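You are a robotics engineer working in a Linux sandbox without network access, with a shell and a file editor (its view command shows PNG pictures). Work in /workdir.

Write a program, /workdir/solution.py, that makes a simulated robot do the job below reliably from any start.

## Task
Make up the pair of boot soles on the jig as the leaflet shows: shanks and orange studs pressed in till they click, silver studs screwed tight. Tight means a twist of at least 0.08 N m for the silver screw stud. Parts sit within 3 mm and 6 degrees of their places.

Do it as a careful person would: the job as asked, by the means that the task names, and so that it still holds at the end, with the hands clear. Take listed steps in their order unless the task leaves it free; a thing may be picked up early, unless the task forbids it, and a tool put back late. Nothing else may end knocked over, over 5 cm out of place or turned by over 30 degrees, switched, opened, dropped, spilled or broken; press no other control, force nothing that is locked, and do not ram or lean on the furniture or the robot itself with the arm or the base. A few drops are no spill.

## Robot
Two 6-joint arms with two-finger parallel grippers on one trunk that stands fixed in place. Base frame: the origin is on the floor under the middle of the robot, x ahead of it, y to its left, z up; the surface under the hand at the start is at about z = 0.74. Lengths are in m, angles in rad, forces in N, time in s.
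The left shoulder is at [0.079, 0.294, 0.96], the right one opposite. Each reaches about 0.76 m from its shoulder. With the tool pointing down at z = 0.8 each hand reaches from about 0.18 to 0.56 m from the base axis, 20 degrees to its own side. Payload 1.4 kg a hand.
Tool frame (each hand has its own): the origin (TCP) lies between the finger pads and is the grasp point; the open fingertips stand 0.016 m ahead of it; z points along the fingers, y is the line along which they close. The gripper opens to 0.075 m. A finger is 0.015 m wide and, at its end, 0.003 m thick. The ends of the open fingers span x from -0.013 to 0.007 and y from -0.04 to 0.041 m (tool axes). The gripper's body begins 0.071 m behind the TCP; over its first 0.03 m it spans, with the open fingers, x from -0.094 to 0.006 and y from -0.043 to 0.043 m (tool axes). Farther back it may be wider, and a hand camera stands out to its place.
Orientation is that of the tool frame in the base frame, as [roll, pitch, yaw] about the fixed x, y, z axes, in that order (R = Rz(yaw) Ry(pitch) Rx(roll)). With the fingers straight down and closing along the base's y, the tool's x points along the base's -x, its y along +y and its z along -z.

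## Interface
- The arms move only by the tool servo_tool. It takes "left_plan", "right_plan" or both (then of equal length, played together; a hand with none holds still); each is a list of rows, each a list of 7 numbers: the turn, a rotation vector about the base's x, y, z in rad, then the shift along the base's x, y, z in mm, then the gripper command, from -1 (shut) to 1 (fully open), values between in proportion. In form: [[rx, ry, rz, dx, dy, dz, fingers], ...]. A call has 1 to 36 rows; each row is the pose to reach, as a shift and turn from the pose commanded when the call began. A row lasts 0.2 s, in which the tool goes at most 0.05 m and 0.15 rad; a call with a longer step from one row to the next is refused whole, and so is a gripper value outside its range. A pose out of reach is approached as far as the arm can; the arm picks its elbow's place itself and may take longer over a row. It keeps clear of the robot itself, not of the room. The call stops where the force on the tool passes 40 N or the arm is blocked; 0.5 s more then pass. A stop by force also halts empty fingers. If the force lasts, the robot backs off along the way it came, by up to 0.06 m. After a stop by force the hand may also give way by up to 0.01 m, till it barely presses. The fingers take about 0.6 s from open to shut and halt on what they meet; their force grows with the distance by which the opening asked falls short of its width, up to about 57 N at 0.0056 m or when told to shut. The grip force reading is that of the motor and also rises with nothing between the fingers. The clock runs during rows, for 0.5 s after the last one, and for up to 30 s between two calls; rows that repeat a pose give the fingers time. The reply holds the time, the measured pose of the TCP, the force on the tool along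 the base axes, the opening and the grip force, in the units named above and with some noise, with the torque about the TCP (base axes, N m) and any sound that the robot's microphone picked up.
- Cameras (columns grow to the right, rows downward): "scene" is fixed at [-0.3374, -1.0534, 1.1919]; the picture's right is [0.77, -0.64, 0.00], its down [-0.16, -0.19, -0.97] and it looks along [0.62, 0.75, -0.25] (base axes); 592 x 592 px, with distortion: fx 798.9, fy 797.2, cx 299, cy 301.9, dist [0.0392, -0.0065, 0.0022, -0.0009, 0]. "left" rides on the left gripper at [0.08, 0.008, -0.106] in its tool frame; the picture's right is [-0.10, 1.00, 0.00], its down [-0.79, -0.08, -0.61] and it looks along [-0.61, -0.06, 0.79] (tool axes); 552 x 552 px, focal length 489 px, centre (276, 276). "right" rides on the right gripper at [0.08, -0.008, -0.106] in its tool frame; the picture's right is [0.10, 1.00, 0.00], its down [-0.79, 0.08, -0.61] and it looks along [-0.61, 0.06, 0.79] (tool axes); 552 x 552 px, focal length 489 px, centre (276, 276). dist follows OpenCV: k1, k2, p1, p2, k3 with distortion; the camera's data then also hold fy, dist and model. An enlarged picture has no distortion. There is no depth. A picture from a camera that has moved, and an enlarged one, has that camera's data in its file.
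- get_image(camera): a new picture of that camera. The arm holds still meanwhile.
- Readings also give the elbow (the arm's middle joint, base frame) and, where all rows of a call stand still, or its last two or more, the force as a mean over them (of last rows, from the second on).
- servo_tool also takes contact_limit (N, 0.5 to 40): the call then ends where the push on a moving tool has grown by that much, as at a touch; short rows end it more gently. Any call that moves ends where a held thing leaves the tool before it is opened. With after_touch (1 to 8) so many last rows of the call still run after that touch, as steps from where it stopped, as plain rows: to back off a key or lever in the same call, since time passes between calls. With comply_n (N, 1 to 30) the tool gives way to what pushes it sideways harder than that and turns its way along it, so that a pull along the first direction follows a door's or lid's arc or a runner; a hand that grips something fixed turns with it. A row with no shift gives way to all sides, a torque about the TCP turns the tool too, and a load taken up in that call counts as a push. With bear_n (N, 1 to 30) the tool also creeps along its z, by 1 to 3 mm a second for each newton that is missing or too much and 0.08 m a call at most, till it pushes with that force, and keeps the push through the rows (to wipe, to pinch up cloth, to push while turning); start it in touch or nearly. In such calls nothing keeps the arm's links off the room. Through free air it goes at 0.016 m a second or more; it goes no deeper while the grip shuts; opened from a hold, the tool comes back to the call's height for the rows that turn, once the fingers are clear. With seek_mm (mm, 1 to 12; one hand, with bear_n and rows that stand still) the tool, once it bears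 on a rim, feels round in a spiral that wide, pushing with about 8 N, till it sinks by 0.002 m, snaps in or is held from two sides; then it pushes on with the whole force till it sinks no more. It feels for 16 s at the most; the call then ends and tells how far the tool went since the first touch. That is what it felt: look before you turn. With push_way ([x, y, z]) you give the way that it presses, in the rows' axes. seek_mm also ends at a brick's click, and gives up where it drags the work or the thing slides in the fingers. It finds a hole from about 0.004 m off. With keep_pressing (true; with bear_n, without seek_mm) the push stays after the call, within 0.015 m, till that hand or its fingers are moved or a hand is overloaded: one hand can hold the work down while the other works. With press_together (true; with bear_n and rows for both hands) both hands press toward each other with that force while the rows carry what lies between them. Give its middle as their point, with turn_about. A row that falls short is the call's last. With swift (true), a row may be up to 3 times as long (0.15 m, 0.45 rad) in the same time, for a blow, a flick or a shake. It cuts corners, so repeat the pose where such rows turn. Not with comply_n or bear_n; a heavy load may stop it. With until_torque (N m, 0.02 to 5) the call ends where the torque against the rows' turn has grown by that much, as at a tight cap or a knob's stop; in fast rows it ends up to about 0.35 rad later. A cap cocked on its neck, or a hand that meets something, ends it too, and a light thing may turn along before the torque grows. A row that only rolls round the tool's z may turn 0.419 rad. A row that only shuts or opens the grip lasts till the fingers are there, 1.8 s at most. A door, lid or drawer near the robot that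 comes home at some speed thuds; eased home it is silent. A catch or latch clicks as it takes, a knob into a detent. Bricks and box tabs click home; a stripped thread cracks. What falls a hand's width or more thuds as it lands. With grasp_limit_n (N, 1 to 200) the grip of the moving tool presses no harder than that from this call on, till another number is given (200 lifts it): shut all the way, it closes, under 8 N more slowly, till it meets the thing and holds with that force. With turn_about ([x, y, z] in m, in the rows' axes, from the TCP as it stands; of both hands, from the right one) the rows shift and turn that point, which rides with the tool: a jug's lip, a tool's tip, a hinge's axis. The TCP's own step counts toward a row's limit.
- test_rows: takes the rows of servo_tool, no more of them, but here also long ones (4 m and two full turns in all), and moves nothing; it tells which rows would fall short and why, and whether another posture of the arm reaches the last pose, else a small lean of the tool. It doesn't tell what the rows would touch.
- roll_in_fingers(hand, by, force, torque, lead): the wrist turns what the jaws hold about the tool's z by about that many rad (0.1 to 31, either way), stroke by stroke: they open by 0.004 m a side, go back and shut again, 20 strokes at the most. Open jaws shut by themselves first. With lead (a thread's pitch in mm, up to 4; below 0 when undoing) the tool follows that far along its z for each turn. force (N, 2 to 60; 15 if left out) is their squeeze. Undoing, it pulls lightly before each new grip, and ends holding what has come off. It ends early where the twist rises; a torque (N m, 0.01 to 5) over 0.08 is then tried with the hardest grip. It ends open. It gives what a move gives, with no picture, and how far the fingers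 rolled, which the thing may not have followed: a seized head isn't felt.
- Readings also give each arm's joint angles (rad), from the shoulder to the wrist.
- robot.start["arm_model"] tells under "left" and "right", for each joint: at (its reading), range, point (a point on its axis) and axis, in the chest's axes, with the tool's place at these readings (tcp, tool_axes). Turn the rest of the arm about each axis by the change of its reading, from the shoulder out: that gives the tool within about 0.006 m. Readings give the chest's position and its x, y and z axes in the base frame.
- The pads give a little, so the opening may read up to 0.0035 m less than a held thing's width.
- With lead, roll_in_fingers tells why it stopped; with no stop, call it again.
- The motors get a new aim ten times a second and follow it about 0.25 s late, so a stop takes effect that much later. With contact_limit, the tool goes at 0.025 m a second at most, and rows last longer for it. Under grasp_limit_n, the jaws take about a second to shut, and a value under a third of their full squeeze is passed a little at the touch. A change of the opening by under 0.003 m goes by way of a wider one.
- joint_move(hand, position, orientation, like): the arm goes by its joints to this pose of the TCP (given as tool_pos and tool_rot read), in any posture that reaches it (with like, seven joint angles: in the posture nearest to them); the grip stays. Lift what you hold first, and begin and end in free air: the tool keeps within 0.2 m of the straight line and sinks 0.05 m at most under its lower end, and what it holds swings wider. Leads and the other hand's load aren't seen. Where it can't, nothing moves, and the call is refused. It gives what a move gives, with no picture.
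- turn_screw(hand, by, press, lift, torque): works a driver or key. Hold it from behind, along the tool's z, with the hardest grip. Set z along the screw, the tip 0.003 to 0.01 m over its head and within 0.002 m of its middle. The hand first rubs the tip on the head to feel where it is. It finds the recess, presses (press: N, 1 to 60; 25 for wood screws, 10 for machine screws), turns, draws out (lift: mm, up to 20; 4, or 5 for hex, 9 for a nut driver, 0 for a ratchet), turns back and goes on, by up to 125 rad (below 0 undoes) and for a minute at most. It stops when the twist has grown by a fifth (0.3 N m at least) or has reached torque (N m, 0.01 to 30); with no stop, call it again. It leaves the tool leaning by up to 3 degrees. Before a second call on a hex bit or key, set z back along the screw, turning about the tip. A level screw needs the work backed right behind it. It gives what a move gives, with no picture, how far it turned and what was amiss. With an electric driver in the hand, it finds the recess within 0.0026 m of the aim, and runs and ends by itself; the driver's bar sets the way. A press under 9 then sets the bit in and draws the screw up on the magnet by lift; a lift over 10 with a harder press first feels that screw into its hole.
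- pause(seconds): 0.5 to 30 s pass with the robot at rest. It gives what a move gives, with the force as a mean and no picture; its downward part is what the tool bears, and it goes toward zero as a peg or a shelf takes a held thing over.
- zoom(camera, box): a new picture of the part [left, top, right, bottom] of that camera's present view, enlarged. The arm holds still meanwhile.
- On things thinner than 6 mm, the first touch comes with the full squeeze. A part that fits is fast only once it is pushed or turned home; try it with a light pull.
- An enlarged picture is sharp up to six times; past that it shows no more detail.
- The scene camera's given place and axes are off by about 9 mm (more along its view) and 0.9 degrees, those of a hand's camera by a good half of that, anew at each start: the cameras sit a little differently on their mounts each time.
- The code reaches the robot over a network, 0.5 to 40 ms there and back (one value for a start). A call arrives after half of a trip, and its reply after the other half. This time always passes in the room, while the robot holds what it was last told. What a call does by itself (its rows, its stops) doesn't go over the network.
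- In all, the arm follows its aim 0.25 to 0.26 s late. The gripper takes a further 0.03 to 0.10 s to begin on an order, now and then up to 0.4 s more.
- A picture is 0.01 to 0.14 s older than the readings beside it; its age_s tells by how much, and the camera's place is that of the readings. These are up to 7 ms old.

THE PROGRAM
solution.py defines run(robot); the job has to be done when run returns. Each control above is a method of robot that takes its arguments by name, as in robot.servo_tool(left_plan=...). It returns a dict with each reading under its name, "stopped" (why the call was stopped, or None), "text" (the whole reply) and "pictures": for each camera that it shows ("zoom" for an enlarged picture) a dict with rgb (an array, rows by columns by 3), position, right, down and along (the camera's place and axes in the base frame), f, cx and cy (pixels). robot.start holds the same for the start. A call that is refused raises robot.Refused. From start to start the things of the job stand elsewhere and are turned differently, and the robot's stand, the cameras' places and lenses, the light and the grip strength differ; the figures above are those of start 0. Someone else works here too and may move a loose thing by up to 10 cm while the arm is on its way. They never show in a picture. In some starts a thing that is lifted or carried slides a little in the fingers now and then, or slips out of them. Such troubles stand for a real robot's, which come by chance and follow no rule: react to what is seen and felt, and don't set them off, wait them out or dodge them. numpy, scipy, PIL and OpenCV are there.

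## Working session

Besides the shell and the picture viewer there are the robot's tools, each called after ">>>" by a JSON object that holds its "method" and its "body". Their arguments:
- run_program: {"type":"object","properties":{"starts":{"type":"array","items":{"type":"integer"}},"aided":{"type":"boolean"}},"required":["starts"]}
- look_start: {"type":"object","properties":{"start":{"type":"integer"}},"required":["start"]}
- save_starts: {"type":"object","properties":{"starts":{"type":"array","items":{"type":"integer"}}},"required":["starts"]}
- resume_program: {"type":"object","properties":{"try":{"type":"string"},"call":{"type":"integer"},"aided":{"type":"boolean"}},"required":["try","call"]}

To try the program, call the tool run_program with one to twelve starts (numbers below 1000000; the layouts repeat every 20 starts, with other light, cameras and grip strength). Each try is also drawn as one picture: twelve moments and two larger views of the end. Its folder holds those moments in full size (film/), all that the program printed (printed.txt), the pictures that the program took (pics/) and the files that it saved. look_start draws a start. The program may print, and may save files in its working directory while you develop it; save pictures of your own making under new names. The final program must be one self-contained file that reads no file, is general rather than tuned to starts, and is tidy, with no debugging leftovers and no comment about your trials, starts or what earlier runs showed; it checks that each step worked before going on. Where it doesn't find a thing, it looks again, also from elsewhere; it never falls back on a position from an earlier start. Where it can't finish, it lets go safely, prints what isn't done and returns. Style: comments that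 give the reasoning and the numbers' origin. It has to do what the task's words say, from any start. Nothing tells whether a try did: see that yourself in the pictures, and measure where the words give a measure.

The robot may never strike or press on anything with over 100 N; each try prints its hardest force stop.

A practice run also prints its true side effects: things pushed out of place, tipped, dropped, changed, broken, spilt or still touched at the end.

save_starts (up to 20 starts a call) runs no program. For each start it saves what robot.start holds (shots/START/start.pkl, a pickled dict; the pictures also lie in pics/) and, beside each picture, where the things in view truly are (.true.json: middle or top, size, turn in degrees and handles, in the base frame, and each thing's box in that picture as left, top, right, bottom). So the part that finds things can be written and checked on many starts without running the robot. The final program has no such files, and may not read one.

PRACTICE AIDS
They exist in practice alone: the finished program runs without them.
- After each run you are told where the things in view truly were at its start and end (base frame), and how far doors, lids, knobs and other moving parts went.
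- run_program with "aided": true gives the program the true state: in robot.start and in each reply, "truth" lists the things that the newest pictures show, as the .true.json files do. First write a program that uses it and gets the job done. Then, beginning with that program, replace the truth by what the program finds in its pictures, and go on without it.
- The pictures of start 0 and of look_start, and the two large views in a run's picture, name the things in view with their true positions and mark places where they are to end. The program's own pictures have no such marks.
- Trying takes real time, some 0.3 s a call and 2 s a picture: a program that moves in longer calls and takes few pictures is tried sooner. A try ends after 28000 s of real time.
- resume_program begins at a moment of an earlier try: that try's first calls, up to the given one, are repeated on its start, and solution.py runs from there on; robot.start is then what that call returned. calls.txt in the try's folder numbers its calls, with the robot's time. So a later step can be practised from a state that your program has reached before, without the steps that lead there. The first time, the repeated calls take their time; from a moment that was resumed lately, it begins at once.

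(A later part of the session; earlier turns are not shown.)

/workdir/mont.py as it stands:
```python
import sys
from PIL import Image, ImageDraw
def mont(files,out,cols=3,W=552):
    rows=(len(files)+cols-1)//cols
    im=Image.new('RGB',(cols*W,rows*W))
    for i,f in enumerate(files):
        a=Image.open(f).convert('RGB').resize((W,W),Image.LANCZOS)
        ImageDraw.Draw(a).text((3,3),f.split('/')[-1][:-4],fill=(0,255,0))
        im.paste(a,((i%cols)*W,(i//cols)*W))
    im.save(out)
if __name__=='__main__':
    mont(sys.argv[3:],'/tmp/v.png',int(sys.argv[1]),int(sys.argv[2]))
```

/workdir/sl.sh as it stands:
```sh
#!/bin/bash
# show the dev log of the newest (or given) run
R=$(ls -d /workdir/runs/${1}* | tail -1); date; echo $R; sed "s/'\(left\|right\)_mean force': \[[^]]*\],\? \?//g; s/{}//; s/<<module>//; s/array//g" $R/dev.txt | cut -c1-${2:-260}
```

```bash
cd /workdir; ./sl.sh 014 420; R=runs/014_start0; python3 mont.py 5 360 $(ls $R/pics/*zoom.png) $(ls $R/pics/*left.png | tail -2)
```

```text
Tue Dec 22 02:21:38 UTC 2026
/workdir/runs/014_start0
   stud [1.1 -0.8 9.5] lean [0.0 0.0 0.0]
#60 t=104.6  right step<run  (5, ([-5.7, -1.2, -4.5])) -> [651.3 -53.3 789.7] F [0.8, 0.1, 0.4] M [-0.02, 0.07, 0.02] w 0.0135 57.3   2.1s
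   stud [-0.9 -0.6 4.7] lean [0.4 -0.3 -0.2]
   lag [2.4 -7.4 18.4 -4.5 1.3 2.8] tau*10 [-1.5 -4.0 -8.8 -5.5 0.1 -0.2] [3.38, 1.13, -0.22]
#61 pic 1 right ['run', '<module>']
#62 t=107.0  right step<run  (9, ([1.8, 0.8, -6.0])) -> [651.5 -53.2 787.3] F [-0.7, -0.9, 0.7] M [0.0, 0.06, -0.05] w 0.0135 56.7   3.5s
   stud [-0.6 -0.5 2.3] lean [0.5 -0.5 -0.1]
   lag [2.8 9.5 -2.9 3.9 3.2 4.2] tau*10 [-3.8 -1.5 2.9 2.7 1.2 0.2] [-1.57, -1.22, 0.86]
#63 pic 2 right ['run', '<module>']
#64 t=109.0  right run<_run_code  (7, ([-8.8, -3.6, -16.8])) -> [651.2 -53.8 784.0] F [-0.5, -0.1, 1.7] M [-0.01, -0.01, 0.04] w 0.0135 56.8   3.2s
   stud [-0.9 -1.1 -1.0] lean [0.4 -0.5 -0.3]
   lag [2.6 21.5 2.6 30.2 -1.2 3.2] tau*10 [-2.6 -13.0 -7.3 -2.7 0.6 -0.6] [-0.24, -0.61, 2.22]
#65 pic 3 right ['run', '<module>']
#66 t=111.0  right run<_run_code  (7, ([-9.2, -3.8, -16.4])) -> [650.9 -53.5 782.1] F [0.8, -1.0, 5.5] M [-0.05, 0.19, 0.06] w 0.0134 57.0  {'heard': 'snap'} 4.4s
   TEXT ['heard: snap']
   stud [-1.2 -0.9 -2.9] lean [0.4 -0.5 -0.4]
   lag [1.5 34.9 11.5 51.8 -4.4 1.6] tau*10 [-3.2 -30.8 -18.9 -6.9 0.5 -0.5] [0.49, -0.44, 5.2]
#67 pic 4 right ['run', '<module>']
#68 t=113.0  right run<_run_code  (7, ([-9.7, -4.0, -15.9])) -> [650.5 -53.3 781.1] F [-3.4, -1.2, 6.8] M [0.06, 0.04, 0.06] w 0.0134 56.8   4.9s
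   stud [-1.7 -0.7 -3.9] lean [0.3 -0.2 -0.4]
   lag [1.2 48.1 29.1 58.8 -4.2 1.2] tau*10 [-2.6 -36.8 -13.8 -2.5 0.3 -0.1] [-4.25, -2.31, 7.35]
#69 pic 5 right ['run', '<module>']
#70 t=115.0  right run<_run_code  (7, ([-10.0, -4.1, -15.4])) -> [650.2 -53.5 780.3] F [-1.2, -1.2, 9.2] M [0.01, 0.16, 0.04] w 0.0134 56.9   4.7s
   stud [-1.9 -0.9 -4.7] lean [0.4 -0.4 -0.3]
   lag [1.6 66.4 29.7 87.1 -3.8 2.2] tau*10 [-5.5 -55.6 -30.1 -10.4 1.1 -0.2] [-1.52, -1.63, 9.79]
#71 pic 6 right ['run', '<module>']
#72 t=117.0  right run<_run_code  (7, ([-10.6, -4.4, -15.0])) -> [649.7 -53.5 779.6] F [-3.3, -2.4, 10.7] M [0.02, 0.08, 0.06] w 0.0134 56.7   4.5s
   stud [-2.5 -0.8 -5.4] lean [0.5 -0.3 -0.3]
   lag [1.9 83.1 37.8 105.4 -1.9 2.1] tau*10 [-3.0 -59.1 -26.5 -7.3 0.6 -0.4] [-4.63, -2.55, 11.18]
#73 pic 7 right ['run', '<module>']
#74 t=119.0  right run<_run_code  (7, ([-13.6, -5.7, -17.9])) -> [649.6 -53.1 778.1] F [-3.6, -1.2, 14.8] M [0.02, 0.14, 0.06] w 0.0134 57.0   4.1s
   stud [-2.6 -0.5 -6.9] lean [0.4 -0.1 -0.4]
   lag [0.5 99.1 56.1 122.5 -6.1 0.2] tau*10 [-0.6 -79.2 -42.0 -14.5 -0.1 -0.1] [-3.15, -1.52, 14.01]
#75 pic 8 right ['run', '<module>']
#76 t=121.5  right run<_run_code  (7, ([-14.2, -5.8, -17.2])) -> [652.7 -53.3 784.1] F [-0.4, -0.7, 0.0] M [-0.01, 0.03, -0.01] w 0.0134 57.1 stopped in row 7 (right hand): the arm was blocked; the commanded pose is now the measured one {'stops so far': 1} 4.7s
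   TEXT ['stops so far: 1', 'stopped in row 7 (right hand): the arm was blocked; the commanded pose is now the measured one']
   stud [0.9 -0.5 -0.9] lean [0.7 -1.2 -0.5]
   lag [-0.0 0.0 -0.0 0.0 -0.0 0.0] tau*10 [-0.7 -97.4 -50.2 -17.5 0.9 -0.2] [-5.07, -2.21, 17.27]
#77 pic 9 right ['run', '<module>']
#78 t=123.0  right run<_run_code  (4, ([-3.2, 0.8, -2.2])) -> [651.5 -52.8 784.0] F [6.0, 1.4, -1.0] M [0.0, 0.13, 0.08] w 0.0134 57.2  {'stops so far': 1} 3.3s
   TEXT ['stops so far: 1']
   stud [-0.5 -0.1 -1.0] lean [0.5 -0.8 -0.5]
   lag [0.5 4.1 -10.1 21.3 -4.4 -0.3] tau*10 [-0.7 0.8 5.0 4.1 -0.5 -0.3] [-1.87, -1.04, 0.66]
#79 pic 10 left ['_look', 'run']
#80 t=125.0  right open<run  (4, ([0.0, 0.0, 0.0])) -> [652.2 -53.8 783.8] F [1.6, 0.0, -1.0] M [0.01, 0.0, 0.01] w 0.0303 0.0  {'stops so far': 1} 2.4s
   TEXT ['stops so far: 1']
   stud [0.2 -1.1 -1.2] lean [0.5 -0.8 -0.6]
   lag [2.4 2.6 -7.8 20.6 -4.6 -0.4] tau*10 [-0.5 -0.2 -4.0 -2.9 -0.1 -0.0] [1.94, 0.71, -0.56]
#81 t=126.8  right step<lift<run  (6, ([-0.0, -0.0, 28.0])) -> [645.3 -55.1 796.4] F [-0.4, -1.1, 0.2] M [0.01, -0.04, 0.04] w 0.0303 0.0  {'stops so far': 1} 2.1s
   TEXT ['stops so far: 1']
   stud [-7.4 -2.6 11.4] lean [-0.2 1.1 -0.3]
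   lag [0.8 -14.7 -15.2 9.3 -1.0 1.5] tau*10 [-1.1 8.7 5.4 2.0 0.1 -0.4] [0.03, -0.25, -1.46]
#82 pic 11 right ['run', '<module>']
#83 pic 12 left ['_look', 'run']
```

View /tmp/v.png

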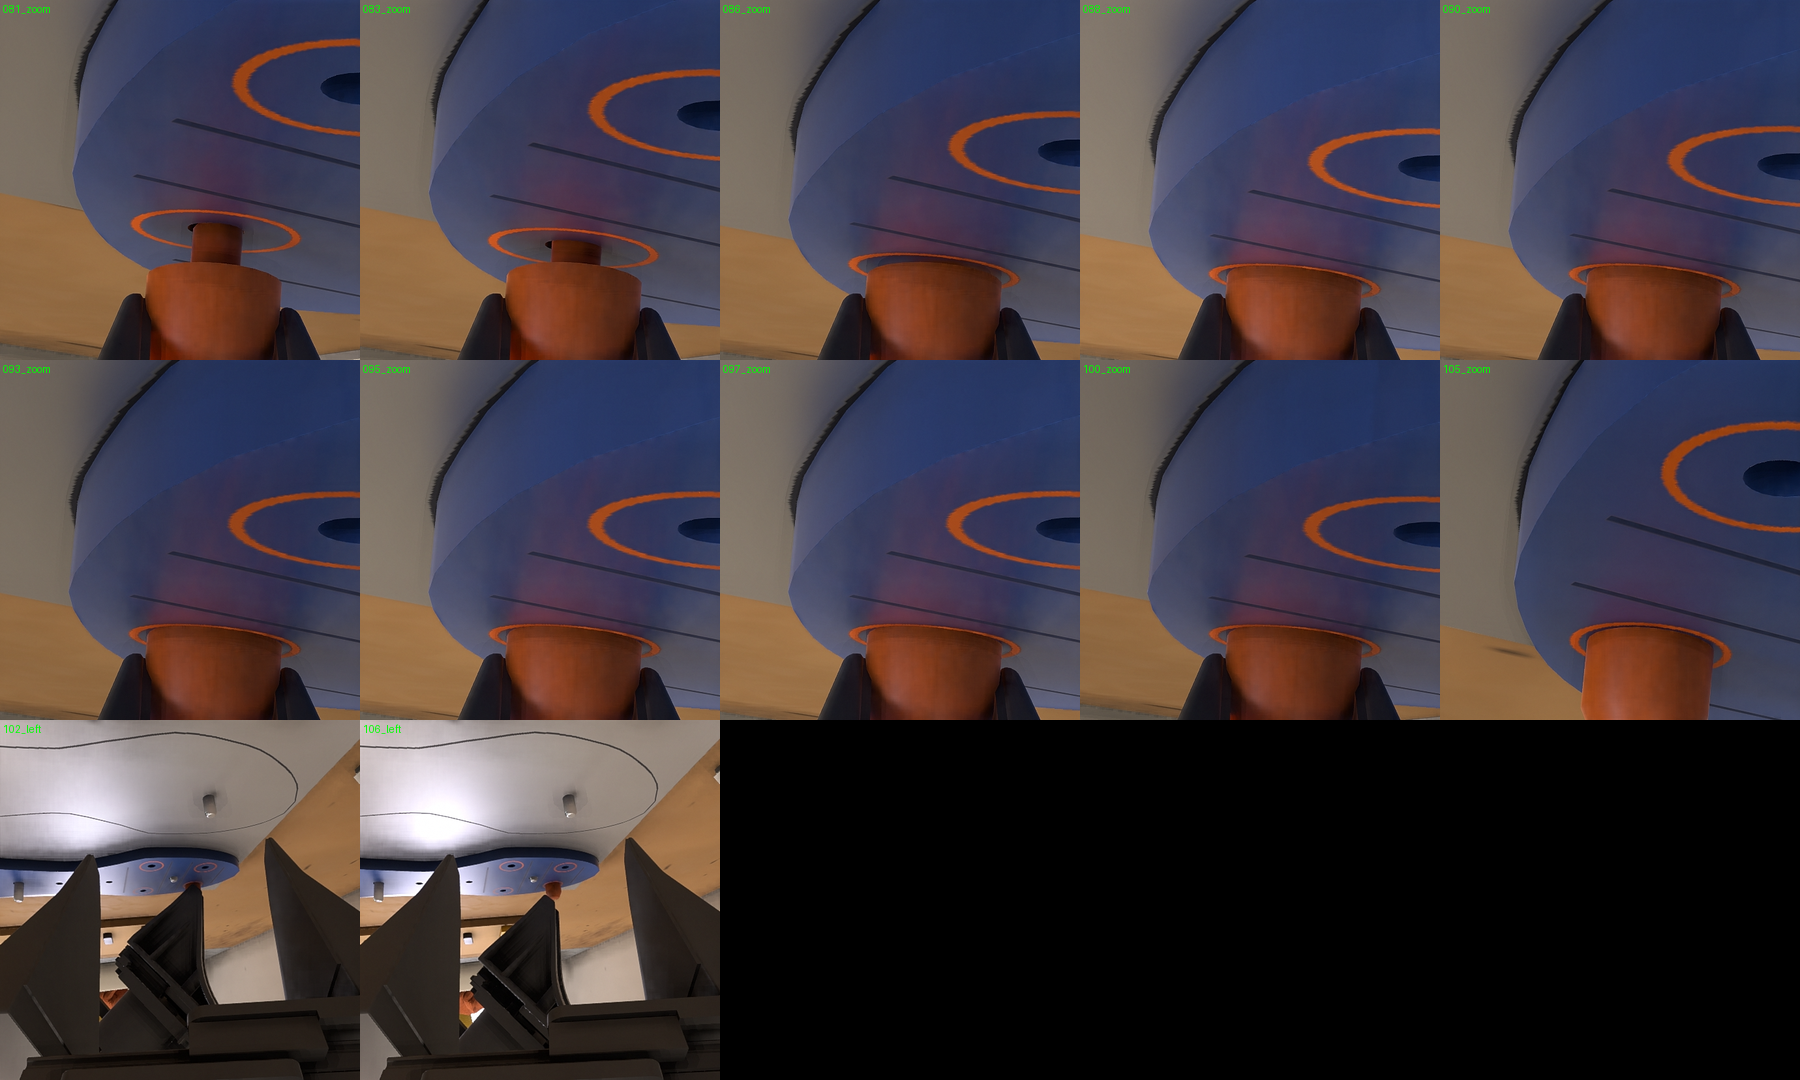

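```bash
cd /workdir && ls -la . src dev runs && cat src/a_geom.py src/b_parts.py
```

```text
.:
total 96
drwxr-xr-x  9 agent agent  4096 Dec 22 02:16 .
drwxr-xr-x 22 root  root   4096 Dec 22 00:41 ..
drwxr-xr-x  2 agent agent  4096 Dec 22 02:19 __pycache__
-rwxr-xr-x  1 agent agent   150 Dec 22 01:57 build.sh
drwxr-xr-x  2 agent agent  4096 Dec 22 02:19 dev
-rw-r--r--  1 agent agent   485 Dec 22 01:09 mont.py
drwxr-xr-x  2 agent agent  4096 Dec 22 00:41 pics
drwxr-xr-x 16 agent agent  4096 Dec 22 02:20 runs
drwxr-xr-x 22 agent agent  4096 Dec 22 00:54 shots
-rw-r--r--  1 agent agent   646 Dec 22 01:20 show.py
-rwxr-xr-x  1 agent agent   240 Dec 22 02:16 sl.sh
-rw-r--r--  1 agent agent 41125 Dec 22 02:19 solution.py
drwxr-xr-x  2 agent agent  4096 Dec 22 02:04 src
drwxr-xr-x  3 agent agent  4096 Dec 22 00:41 start0

dev:
total 97080
drwxr-xr-x 2 agent agent     4096 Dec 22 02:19 .
drwxr-xr-x 9 agent agent     4096 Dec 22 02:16 ..
-rw-r--r-- 1 agent agent     1399 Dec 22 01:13 base0.py
-rw-r--r-- 1 agent agent     1392 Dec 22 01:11 e1.py
-rw-r--r-- 1 agent agent     1403 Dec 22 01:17 e2.py
-rw-r--r-- 1 agent agent     1911 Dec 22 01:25 e3.py
-rw-r--r-- 1 agent agent      825 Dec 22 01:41 e4.py
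-rw-r--r-- 1 agent agent     1267 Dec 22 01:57 e5.py
-rw-r--r-- 1 agent agent      476 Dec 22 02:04 e6.py
-rw-r--r-- 1 agent agent     2055 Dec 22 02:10 e7.py
-rw-r--r-- 1 agent agent      921 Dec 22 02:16 e8.py
-rw-r--r-- 1 agent agent     1843 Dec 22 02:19 e9.py
-rw-r--r-- 1 agent agent     3420 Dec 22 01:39 finger.pkl
-rw-r--r-- 1 agent agent     3420 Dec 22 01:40 finger2.pkl
-rw-r--r-- 1 agent agent     3785 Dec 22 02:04 harness.py
-rw-r--r-- 1 agent agent 33045093 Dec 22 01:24 jviews.pkl
-rw-r--r-- 1 agent agent     1521 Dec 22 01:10 kin.py
-rw-r--r-- 1 agent agent      941 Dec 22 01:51 lib.py
-rw-r--r-- 1 agent agent      960 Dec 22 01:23 outline.npy
-rw-r--r-- 1 agent agent    16039 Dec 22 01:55 sight.pkl
-rw-r--r-- 1 agent agent   137920 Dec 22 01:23 solepts.npy
-rw-r--r-- 1 agent agent     1584 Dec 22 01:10 t1.py
-rw-r--r-- 1 agent agent     1126 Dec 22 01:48 t10.py
-rw-r--r-- 1 agent agent      956 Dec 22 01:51 t11.py
-rw-r--r-- 1 agent agent     1771 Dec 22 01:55 t12.py
-rw-r--r-- 1 agent agent     1525 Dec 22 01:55 t13.py
-rw-r--r-- 1 agent agent     1620 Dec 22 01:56 t14.py
-rw-r--r-- 1 agent agent      582 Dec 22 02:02 t15.py
-rw-r--r-- 1 agent agent      965 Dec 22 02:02 t16.py
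-rw-r--r-- 1 agent agent     1605 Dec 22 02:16 t17.py
-rw-r--r-- 1 agent agent      481 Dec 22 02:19 t18.py
-rw-r--r-- 1 agent agent      679 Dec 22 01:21 t2.py
-rw-r--r-- 1 agent agent     2597 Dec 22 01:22 t3.py
-rw-r--r-- 1 agent agent     1951 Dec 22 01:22 t4.py
-rw-r--r-- 1 agent agent     1770 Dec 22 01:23 t5.py
-rw-r--r-- 1 agent agent     4092 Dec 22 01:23 t6.py
-rw-r--r-- 1 agent agent     1978 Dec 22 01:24 t7.py
-rw-r--r-- 1 agent agent     3291 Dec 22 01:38 t8.py
-rw-r--r-- 1 agent agent     3414 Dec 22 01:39 t8b.py
-rw-r--r-- 1 agent agent      876 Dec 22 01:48 t9.py
-rw-r--r-- 1 agent agent 33023466 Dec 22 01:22 views.pkl
-rw-r--r-- 1 agent agent 33023500 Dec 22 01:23 views2.pkl
-rw-r--r-- 1 agent agent     2784 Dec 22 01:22 vis0.py

runs:
total 64
drwxr-xr-x 16 agent agent 4096 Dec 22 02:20 .
drwxr-xr-x  9 agent agent 4096 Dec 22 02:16 ..
drwxr-xr-x  4 agent agent 4096 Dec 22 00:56 002_start0
drwxr-xr-x  4 agent agent 4096 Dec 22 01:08 003_start8
drwxr-xr-x  3 agent agent 4096 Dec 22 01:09 004_start8
drwxr-xr-x  4 agent agent 4096 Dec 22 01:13 005_start8
drwxr-xr-x  4 agent agent 4096 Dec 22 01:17 006_start8
drwxr-xr-x  4 agent agent 4096 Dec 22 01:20 007_start0
drwxr-xr-x  4 agent agent 4096 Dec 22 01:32 008_start0
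drwxr-xr-x  4 agent agent 4096 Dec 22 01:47 009_start0
drwxr-xr-x  4 agent agent 4096 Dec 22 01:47 009_start3
drwxr-xr-x  4 agent agent 4096 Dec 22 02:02 010_start8
drwxr-xr-x  4 agent agent 4096 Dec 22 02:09 011_start0
drwxr-xr-x  4 agent agent 4096 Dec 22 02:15 012_start0
drwxr-xr-x  4 agent agent 4096 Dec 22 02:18 013_start0
drwxr-xr-x  4 agent agent 4096 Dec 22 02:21 014_start0

src:
total 52
drwxr-xr-x 2 agent agent  4096 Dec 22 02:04 .
drwxr-xr-x 9 agent agent  4096 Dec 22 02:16 ..
-rw-r--r-- 1 agent agent  2953 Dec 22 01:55 a_geom.py
-rw-r--r-- 1 agent agent  2938 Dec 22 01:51 b_parts.py
-rw-r--r-- 1 agent agent 14120 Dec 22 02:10 c_vision.py
-rw-r--r-- 1 agent agent  2187 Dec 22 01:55 d_joints.py
-rw-r--r-- 1 agent agent  7125 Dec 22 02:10 e_arm.py
-rw-r--r-- 1 agent agent  6174 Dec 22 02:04 f_work.py
import cv2
import numpy as np
from scipy.optimize import least_squares
from scipy.spatial.transform import Rotation

MM = 1e-3
DEG = np.pi / 180
UP = np.array([0.0, 0.0, 1.0])
inv = np.linalg.inv
norm = np.linalg.norm


class Trouble(Exception):
    """A step that did not work; the message says what was seen or felt."""


# ---------------------------------------------------------------- geometry

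def rot(v):
    """Rotation matrix of a rotation vector."""
    a = norm(v)
    if a < 1e-12:
        return np.eye(3)
    x, y, z = np.asarray(v) / a
    k = np.array([[0, -z, y], [z, 0, -x], [-y, x, 0]])
    return np.eye(3) + np.sin(a) * k + (1 - np.cos(a)) * k @ k


def rotvec(R):
    return Rotation.from_matrix(R).as_rotvec()


def squared(R):
    """The rotation nearest to a matrix of rounded numbers."""
    u, _, vt = np.linalg.svd(R)
    return u @ vt


def pose(p=(0, 0, 0), R=None):
    T = np.eye(4)
    T[:3, 3] = p
    if R is not None:
        T[:3, :3] = R
    return T


def flat(x, y, z, yaw=0.0):
    """Pose of a thing that lies level."""
    return pose([x, y, z], rot(UP * yaw))


def at(T, P):
    return np.asarray(P) @ T[:3, :3].T + T[:3, 3]


def raised(T, dz):
    return pose(UP * dz) @ T


def about(point, turn):
    """The motion that turns by a rotation vector about a point."""
    R = rot(turn)
    return pose(point - R @ point, R)


def gap(A, B):
    """The shift and the turn, in base axes, that lead from pose A to pose B."""
    return np.r_[B[:3, 3] - A[:3, 3], rotvec(B[:3, :3] @ A[:3, :3].T)]


def nudged(T, step):
    return pose(T[:3, 3] + step[:3], rot(step[3:]) @ T[:3, :3])


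def yaw_of(T):
    return np.arctan2(T[1, 0], T[0, 0])


def lean_of(T):
    return np.arccos(np.clip(T[2, 2], -1, 1))


def wrap(a, period=2 * np.pi):
    return (a + period / 2) % period - period / 2


def circle(r, z=0.0, n=32, centre=(0, 0)):
    """Points round a level circle, anticlockwise from above."""
    a = np.arange(n) * 2 * np.pi / n
    return np.c_[centre[0] + r * np.cos(a), centre[1] + r * np.sin(a), np.full(n, z)]


def along(corners, step, closed=True):
    """Evenly spread points on a polyline, with the line's direction at each."""
    ends = np.roll(corners, -1, 0) if closed else corners[1:]
    d = ends - corners[:len(ends)]
    length = norm(d, axis=1)
    run = np.r_[0, np.cumsum(length)]
    s = np.arange(step / 2, run[-1], step)
    i = np.searchsorted(run, s) - 1
    return corners[i] + d[i] * ((s - run[i]) / length[i])[:, None], d[i] / length[i, None]


def hand_pose(point, heading, tilt, roll=0.0, held=(0, 0, 0)):
    """Tool pose that brings the tool point `held` to `point`.

    The fingers point down and lean by `tilt` toward `heading`, and close level, across the
    heading. `roll` leans them to the left of the heading."""
    R = rot(UP * heading) @ rot([roll, 0, 0]) @ rot([0, -tilt, 0]) @ np.diag([-1.0, 1, -1])
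    return pose(point - R @ np.asarray(held, float), R)


# ---------------------------------------------------------------- the parts
# Sizes were measured in enlarged pictures. A sole's frame has its origin on the top face, at
# the hole for the heel pin, and x toward the toe. The right sole is given; the left mirrors it.

TABLE_Z = 0.7395
BOARD_Z = TABLE_Z + 13 * MM
JIG_Z = TABLE_Z + 12 * MM
SOLE_THICK = 9 * MM
SOLE_X = [-71, -65, -59, -52.5, -46, -27, -18, -1, 9, 27, 36, 46, 56, 66, 76, 85, 95, 104, 114,
          130, 139, 151, 161, 169, 176, 183]
SOLE_INNER = [11.7, 23.1, 28.2, 31.5, 32, 32, 31, 27.4, 25.5, 22.2, 21.2, 21.5, 24.6, 29, 33.3,
              38.4, 43, 44, 43.8, 43.1, 42, 38.8, 35.2, 30.8, 25.3, 15.4]
SOLE_OUTER = [-11.7, -23.1, -28.2, -31.5, -32, -32, -31, -28.4, -28, -28.4, -28.8, -29.7, -32.4,
              -35.7, -38.5, -41.4, -43.5, -43.9, -43.1, -40.3, -37.7, -32, -25.9, -19.4, -11.6, 1.6]
PIN_HOLES = [(0, 0), (125, 2)]
SHANK_HOLES = [(30, -3), (70, -3)]
ORANGE_HOLES = [(148, 24), (148, -17), (102, 29), (102, -29)]
SILVER_HOLES = [(-43, 19), (-43, -19)]
RING_RADIUS = 9 * MM
HEEL_PIN, TOE_PIN = 24 * MM, 12 * MM        # heights over the jig
PIN_Y = 54 * MM                             # the heel pins stand this far to each side of the jig's middle
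SIDES = {"left": 1, "right": -1}


def on_sole(side, xy):
    """Points of the right sole, in mm, in the frame of this side's sole."""
    xy = np.array(xy, float)
    return np.concatenate([xy * [MM, -SIDES[side] * MM], np.zeros(xy.shape[:-1] + (1,))], -1)


def sole_outline(side):
    """Anticlockwise from above."""
    xy = np.r_[np.c_[SOLE_X, SOLE_OUTER], np.c_[SOLE_X, SOLE_INNER][::-1]]
    return on_sole(side, xy if side == "right" else xy[::-1])


def sole_seat(side):
    """A seated sole in the jig's frame, whose origin is on its top, between the heel pins."""
    return pose([0, SIDES[side] * PIN_Y, SOLE_THICK])


def lathe(profile):
    return np.vstack([circle(r * MM, z * MM) for r, z in profile])


def slab(length, width, height, radius):
    """Corners of a block with rounded upright edges: long along x, its underside at z = 0."""
    arc = circle(radius * MM, n=16) @ rot(UP * np.pi / 16).T
    ring = arc + np.sign(arc) * [length / 2 - radius, width / 2 - radius, 0] * MM
    return np.vstack([ring, ring + UP * height * MM])


# Convex bodies, each with its origin in the middle of the face that it rests on.
ORANGE_STUD = lathe([(7.5, 0), (7.2, 6), (4.2, 13)])
SILVER_STUD = np.vstack([circle(8.66 * MM, 0, 6), circle(8.66 * MM, 8 * MM, 6), circle(4.2 * MM, 16 * MM)])
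SHANK = slab(56, 14, 9, 4)
BAR = slab(132, 18, 10, 3)
PEG_LENGTH = 7 * MM

# A finger's outline as its camera sees it, in tool axes with y counted from the pad: the outer
# edge from root to tip, the tip, and the pad's slanted back edge.
FINGER = np.array([[8.0, 19.2, -40], [7.7, 7.5, -10.9], [7.5, 2.6, 17.2], [6.6, 0, 16],
                   [-6.9, 0.2, 16], [-53, 2.3, -40]]) * MM
FULL_OPENING = 0.075
```

```bash
cd /workdir && cat src/c_vision.py
```

```text
# ---------------------------------------------------------------- pictures

class View:
    """One picture, the camera's pose as the arm believes it, and what hides the scene in it."""

    def __init__(self, picture, camera):
        self.picture, self.rgb = picture, np.asarray(picture["rgb"])
        self.f = picture["f"]
        self.centre = np.array([picture["cx"], picture["cy"]], float)
        self.camera = camera
        self.hidden = np.zeros(self.rgb.shape[:2], np.uint8)
        self.channels = {}

    def channel(self, name):
        """Ratios of colours, as logarithms: they change little with the light."""
        if name not in self.channels:
            r, g, b = np.log(self.rgb.astype(np.float32) + 12).transpose(2, 0, 1)
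            self.channels[name] = np.ascontiguousarray({
                "blue": b - r, "orange": r - g, "yellow": g - b, "red": r, "deep": b,
                "dark": -np.maximum(r, b), "ink": -(r + g + b) / 3}[name])
        return self.channels[name]

    def project(self, T, P):
        Q = at(inv(self.camera) @ T, P)
        return Q[..., :2] / np.maximum(Q[..., 2:], 5 * MM) * self.f + self.centre

    def sample(self, image, uv, outside=np.nan):
        m = (uv - 0.5).astype(np.float32).reshape(len(uv), -1, 2)
        return cv2.remap(image, m, None, cv2.INTER_LINEAR, borderValue=outside).reshape(uv.shape[:-1])

    def sees(self, uv):
        return self.sample(self.hidden, uv, 255) == 0

    def hide(self, T, P, convex=True, margin=3):
        """Marks the pixels that a body covers."""
        uv = np.round(self.project(T, P)).astype(np.int32)
        uv = cv2.convexHull(uv) if convex else uv
        cv2.fillPoly(self.hidden, [uv], 255)
        cv2.polylines(self.hidden, [uv], True, 255, 2 * margin + 1)

    def ground(self, uv, z):
        """Where a pixel's ray meets the level z."""
        ray = self.camera[:3, :3] @ np.r_[(np.asarray(uv) - self.centre) / self.f, 1]
        return self.camera[:3, 3] + ray * (z - self.camera[2, 3]) / min(ray[2], -1e-3)

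    def plan(self, image, z, area, cell):
        """An image laid out on the level z as seen from above; nan where it is not seen."""
        x, y = np.meshgrid(np.arange(*area[0], cell), np.arange(*area[1], cell))
        uv = self.project(np.eye(4), np.stack([x, y, np.full(x.shape, z)], -1))
        return np.where(self.sees(uv), self.sample(image, uv), np.nan)


class Marks:
    """Points on a thing's contours, with the contour's direction D at each.

    Kind "edge": the channel is higher on the left of D, seen from the camera; kind "line": it is
    higher on a stripe `width` wide. Less contrast than `least` does not count."""

    def __init__(self, P, D, channel, kind, least, width=0.0):
        self.P, self.D, self.channel, self.kind, self.least, self.width = P, D, channel, kind, least, width

    def placed(self, T):
        return Marks(at(T, self.P), self.D @ T[:3, :3].T, self.channel, self.kind, self.least, self.width)

    def lay(self, view, T):
        """The points in sight, their pixels, and the contour's outward normals there."""
        uv = view.project(T, self.P)
        t = view.project(T, self.P + self.D * 0.1 * MM) - uv
        n = np.c_[-t[:, 1], t[:, 0]] / np.maximum(norm(t, axis=1), 1e-9)[:, None]
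        ok = view.sees(uv) if len(uv) else np.zeros(0, bool)
        return self.P[ok], uv[ok], n[ok]

    def contrast(self, view, uv, n, blur):
        """How well the picture shows this kind of contour at these pixels."""
        key = (self.channel, blur)
        if key not in view.channels:
            view.channels[key] = cv2.GaussianBlur(view.channel(self.channel), (0, 0), blur)
        image = view.channels[key]
        gap = 1.5 * blur if self.kind == "edge" else 2.5 * blur + self.width * view.f / 0.4
        inner, outer = view.sample(image, uv - gap * n), view.sample(image, uv + gap * n)
        c = inner - outer if self.kind == "edge" else view.sample(image, uv) - (inner + outer) / 2 - abs(inner - outer) / 4
        return np.nan_to_num(c) / self.least * view.sees(uv)

    def trace(self, view, uv, n, reach):
        """Along each normal, the offset in pixels of the best contour, and whether there is one."""
        s = np.arange(-reach - 0.5, reach + 0.6, 0.5)
        c = self.contrast(view, uv[:, None] + n[:, None] * s[:, None], n[:, None], 0.8)
        peak = (c[:, 1:-1] >= c[:, :-2]) & (c[:, 1:-1] > c[:, 2:])
        i = 1 + np.argmax(peak * c[:, 1:-1] * (1 - 0.5 * (s[1:-1] / reach) ** 2), 1)
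        rows = np.arange(len(c))
        a, b, d = c[rows, i - 1], c[rows, i], c[rows, i + 1]
        offset = s[i] + 0.25 * (a - d) / np.minimum(a - 2 * b + d, -1e-6)
        return offset, (b > 1) & peak[rows, i - 1]


class Fit:
    """A thing's pose from its contours in a view, held near a guess.

    `marks(view, T)` lists the contours; `slack` is how far the guess may be off, as three shifts
    along and three turns about the thing's own axes through `pivot`. Afterwards T is the pose,
    share the part of the contour in sight that was met, and doubt the spread that remains."""

    def __init__(self, view, marks, guess, slack, pivot=(0, 0, 0), search=14):
        self.view, self.marks, self.guess = view, marks, guess
        self.slack, self.pivot = np.asarray(slack, float), np.asarray(pivot, float)
        self.x = np.zeros(6)
        self.share, self.count, self.doubt = 0.0, 0, self.slack
        if search > 4:
            self.slide(search)
        for reach in [r for r in (16, 11, 7) if r < search * 0.6] + [5, 3.5, 2.5, 2]:
            self.refine(reach)
        self.T = self.moved(self.x)

    def moved(self, x):
        return self.guess @ pose(x[:3]) @ about(self.pivot, x[3:])

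    def laid(self):
        T = self.moved(self.x)
        found = [(m, *m.lay(self.view, T)) for m in self.marks(self.view, T)]
        return [f for f in found if len(f[1])]

    def slide(self, search):
        """Slides the whole pattern over the picture first, so that no contour takes its neighbour's place."""
        laid = self.laid()
        if not laid:
            return
        step = max(1.0, search / 12)
        g = np.arange(-12, 13) * step
        shifts = np.stack(np.meshgrid(g, g), -1).reshape(-1, 2)
        score = sum(np.clip(m.contrast(self.view, uv[:, None] + shifts, n[:, None], step), 0, 2).sum(0)
                    for m, _, uv, n in laid)
        best = shifts[np.argmax(score * (1 - 0.15 * (norm(shifts, axis=1) / search) ** 2))]
        P, uv, n = (np.vstack([f[k] for f in laid]) for k in (1, 2, 3))
        self.solve(P, uv + best, n, 3 * step)

    def refine(self, reach):
        laid = self.laid()
        if not laid:
            return
        traced = [m.trace(self.view, uv, n, reach) for m, _, uv, n in laid]
        P, uv, n = (np.vstack([f[k] for f in laid]) for k in (1, 2, 3))
        offset, ok = (np.concatenate([t[k] for t in traced]) for k in (0, 1))
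        miss = self.solve(P[ok], (uv + n * offset[:, None])[ok], n[ok], reach / 3.5)
        self.count = int((abs(miss) < 1.2).sum())
        self.share = self.count / len(P)

    def solve(self, P, uv, n, scale):
        """Gauss-Newton steps in which a point counts the less the farther it is off."""
        def misses(x):
            return ((self.view.project(self.moved(x), P) - uv) * n).sum(1)
        for _ in range(5):
            r = misses(self.x)
            J = np.stack([(misses(self.x + d) - r) / 1e-6 for d in np.eye(6) * 1e-6], 1)
            w = 1 / (1 + (r / scale) ** 2) / (2 * scale) ** 2
            H = J.T @ (J * w[:, None]) + np.diag(self.slack ** -2.0)
            self.x = self.x - np.linalg.solve(H, J.T @ (w * r) + self.x / self.slack ** 2)
        self.doubt = np.sqrt(np.diag(inv(H)))
        return misses(self.x)


def slack(shift, lift, lean, turn):
    """Room for a fit: level and upright shifts in mm, lean and turn in degrees."""
    return [shift * MM, shift * MM, lift * MM, lean * DEG, lean * DEG, turn * DEG]


def rim(view, T, body, channel, least, step=3.0):
    """Marks on the silhouette of a convex body, `step` pixels apart."""
    uv = view.project(T, body).astype(np.float32)
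    order = cv2.convexHull(uv, clockwise=True, returnPoints=False)[:, 0]
    run = np.r_[0, np.cumsum(norm(np.roll(uv[order], -1, 0) - uv[order], axis=1))]
    s = np.arange(step / 2, run[-1], max(step, run[-1] / 250))
    i = np.searchsorted(run, s) - 1
    a, d = body[order[i]], body[np.roll(order, -1)[i]] - body[order[i]]
    return Marks(a + d * ((s - run[i]) / np.diff(run)[i])[:, None], d / norm(d, axis=1)[:, None],
                 channel, "edge", least)


def rounds(centres, radius, step):
    parts = [along(circle(radius, c[2], 96, c), step) for c in centres]
    return np.vstack([p[0] for p in parts]), np.vstack([p[1] for p in parts])


def sole_marks(side):
    """The painted rings, the holes' mouths and the top face's edge."""
    studs = on_sole(side, ORANGE_HOLES + SILVER_HOLES)
    rings = Marks(*rounds(studs, RING_RADIUS, 1.5 * MM), "red", "line", 0.1, 1 * MM)
    mouths = [rounds(on_sole(side, PIN_HOLES), 3.9 * MM, 1.5 * MM), rounds(studs, 3.1 * MM, 1.5 * MM),
              rounds(on_sole(side, SHANK_HOLES), 2.8 * MM, 1.5 * MM)]
    holes = Marks(np.vstack([m[0] for m in mouths]), -np.vstack([m[1] for m in mouths]), "deep", "edge", 0.2)
    P, D = along(sole_outline(side), 3 * MM)

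    def marks(view, T):
        # Where the side wall shows, the edge is a step to darker blue; elsewhere to another colour.
        wall = (np.cross(D, UP) * (at(inv(T), view.camera[:3, 3]) - P)).sum(1) > 0
        return [rings, holes, Marks(P[wall], D[wall], "deep", "edge", 0.12),
                Marks(P[~wall], D[~wall], "blue", "edge", 0.25)]
    return marks


def print_marks(side):
    """The outline of a sole, printed on the jig."""
    return Marks(*along(sole_outline(side), 3 * MM), "ink", "line", 0.025, 0.5 * MM).placed(
        pose([0, SIDES[side] * PIN_Y, 0]))


def finger_points(opening, sign):
    return (FINGER + [0, opening / 2, 0]) * [1, sign, 1]


def finger_marks(opening):
    parts = []
    for sign in (1, -1):
        F = finger_points(opening, sign)
        for a, b, n in zip(F, F[1:], (14, 14, 4, 8, 16)):
            t = np.linspace(0.3, 0.6, n) if n == 4 else np.linspace(0.1, 0.85, n)
            parts.append((a + t[:, None] * (b - a), np.tile(sign * (b - a) / norm(b - a), (n, 1))))
    return Marks(np.vstack([p[0] for p in parts]), np.vstack([p[1] for p in parts]), "dark", "edge", 0.15)


def hide_gripper(view, T, opening, margin=3):
    for sign in (1, -1):
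        F = finger_points(opening, sign)
        root = np.array([[8 * MM, sign * (opening / 2 + 30 * MM), -66 * MM], [8 * MM, sign * opening / 2, -66 * MM],
                         [-75 * MM, sign * (opening / 2 + 2 * MM), -66 * MM]])
        pad = F[3] - UP * 27 * MM
        view.hide(T, np.vstack([F[1:5], pad, F[4] + (F[5] - F[4]) * 0.48]), margin=margin)
        view.hide(T, np.vstack([F[:2], pad, F[4] + (F[5] - F[4]) * 0.48, root]), margin=margin)
    view.hide(T, np.array([[x, y, z] for x, z in ((6, -54), (20, -85)) for y in (-90, 90)]) * MM)


def best_places(plan, area, cell, template, yaws):
    """Matches a drawn pattern to a plan at each yaw; gives (score, x, y, yaw), the best first.

    `template(draw)` paints the pattern through draw(points), which gives their cells."""
    found = []
    for yaw in yaws:
        R, size = rot(UP * yaw), int(0.2 / cell)
        image = np.zeros((2 * size + 1,) * 2, np.float32)
        template(image, lambda P: np.round((P @ R.T)[:, :2] / cell + size).astype(np.int32))
        _, score, _, (i, j) = cv2.minMaxLoc(cv2.filter2D(np.nan_to_num(plan).astype(np.float32), -1, image,
                                                         borderType=cv2.BORDER_CONSTANT))
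        found.append((score / image.clip(0).sum(), area[0][0] + i * cell, area[1][0] + j * cell, yaw))
    return sorted(found, reverse=True)


def find_shape(view, mask, outline, z, area, yaws):
    """Where a level outline best covers a colour mask and leaves its surroundings free."""
    cell = 2 * MM

    def template(image, draw):
        cv2.polylines(image, [draw(outline)], True, -0.7, 9)
        cv2.fillPoly(image, [draw(outline)], 1)
    plan = view.plan(mask.astype(np.float32) * 2 - 1, z, area, cell)
    score, x, y, yaw = best_places(plan, area, cell, template, yaws)[0]
    return score, flat(x, y, z, yaw)


def find_jig(view, area):
    """Looks for the two printed outlines on a grey ground; the jig faces the robot, give or take."""
    cell = 2 * MM
    ink = cv2.morphologyEx(view.channel("ink"), cv2.MORPH_TOPHAT, np.ones((5, 5)))
    grey = cv2.erode((abs(view.channel("blue") + 0.1) < 0.35).astype(np.uint8), np.ones((7, 7)))
    plan = view.plan(cv2.GaussianBlur(np.clip(ink - 0.03, 0, 0.12) * grey, (0, 0), 3), JIG_Z, area, cell)

    def template(image, draw):
        cv2.polylines(image, [draw(at(sole_seat(s), sole_outline(s))) for s in SIDES], True, 1, 2)
    return [flat(x, y, JIG_Z, yaw) for _, x, y, yaw in
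            best_places(plan, area, cell, template, np.arange(-30, 31, 2) * DEG)[:3]]


def find_bodies(view, mask, body, z, yaws=(0.0,)):
    """Poses, on the level z, at which a convex body's silhouette covers a blob of the mask."""
    mask = cv2.morphologyEx((mask & (view.hidden == 0)).astype(np.uint8), cv2.MORPH_OPEN, np.ones((3, 3)))
    count, labels, stats, centres = cv2.connectedComponentsWithStats(mask)
    found = []
    for k in np.flatnonzero(stats[1:, cv2.CC_STAT_AREA] > 60) + 1:
        x, y, _ = view.ground(centres[k] + 0.5, z + body[:, 2].max() / 2)
        blob, best = labels == k, (0, None)
        for yaw in yaws:
            drawn = np.zeros_like(mask)
            uv = view.project(flat(x, y, z, yaw), body) - 0.5
            cv2.fillPoly(drawn, [cv2.convexHull(np.round(uv).astype(np.int32))], 1)
            drawn = (drawn > 0) & (view.hidden == 0)
            best = max(best, ((drawn & blob).sum() / (drawn | blob).sum(), flat(x, y, z, yaw)), key=lambda b: b[0])
        if best[0] > 0.5:
            found.append(best[1])
    return found
```

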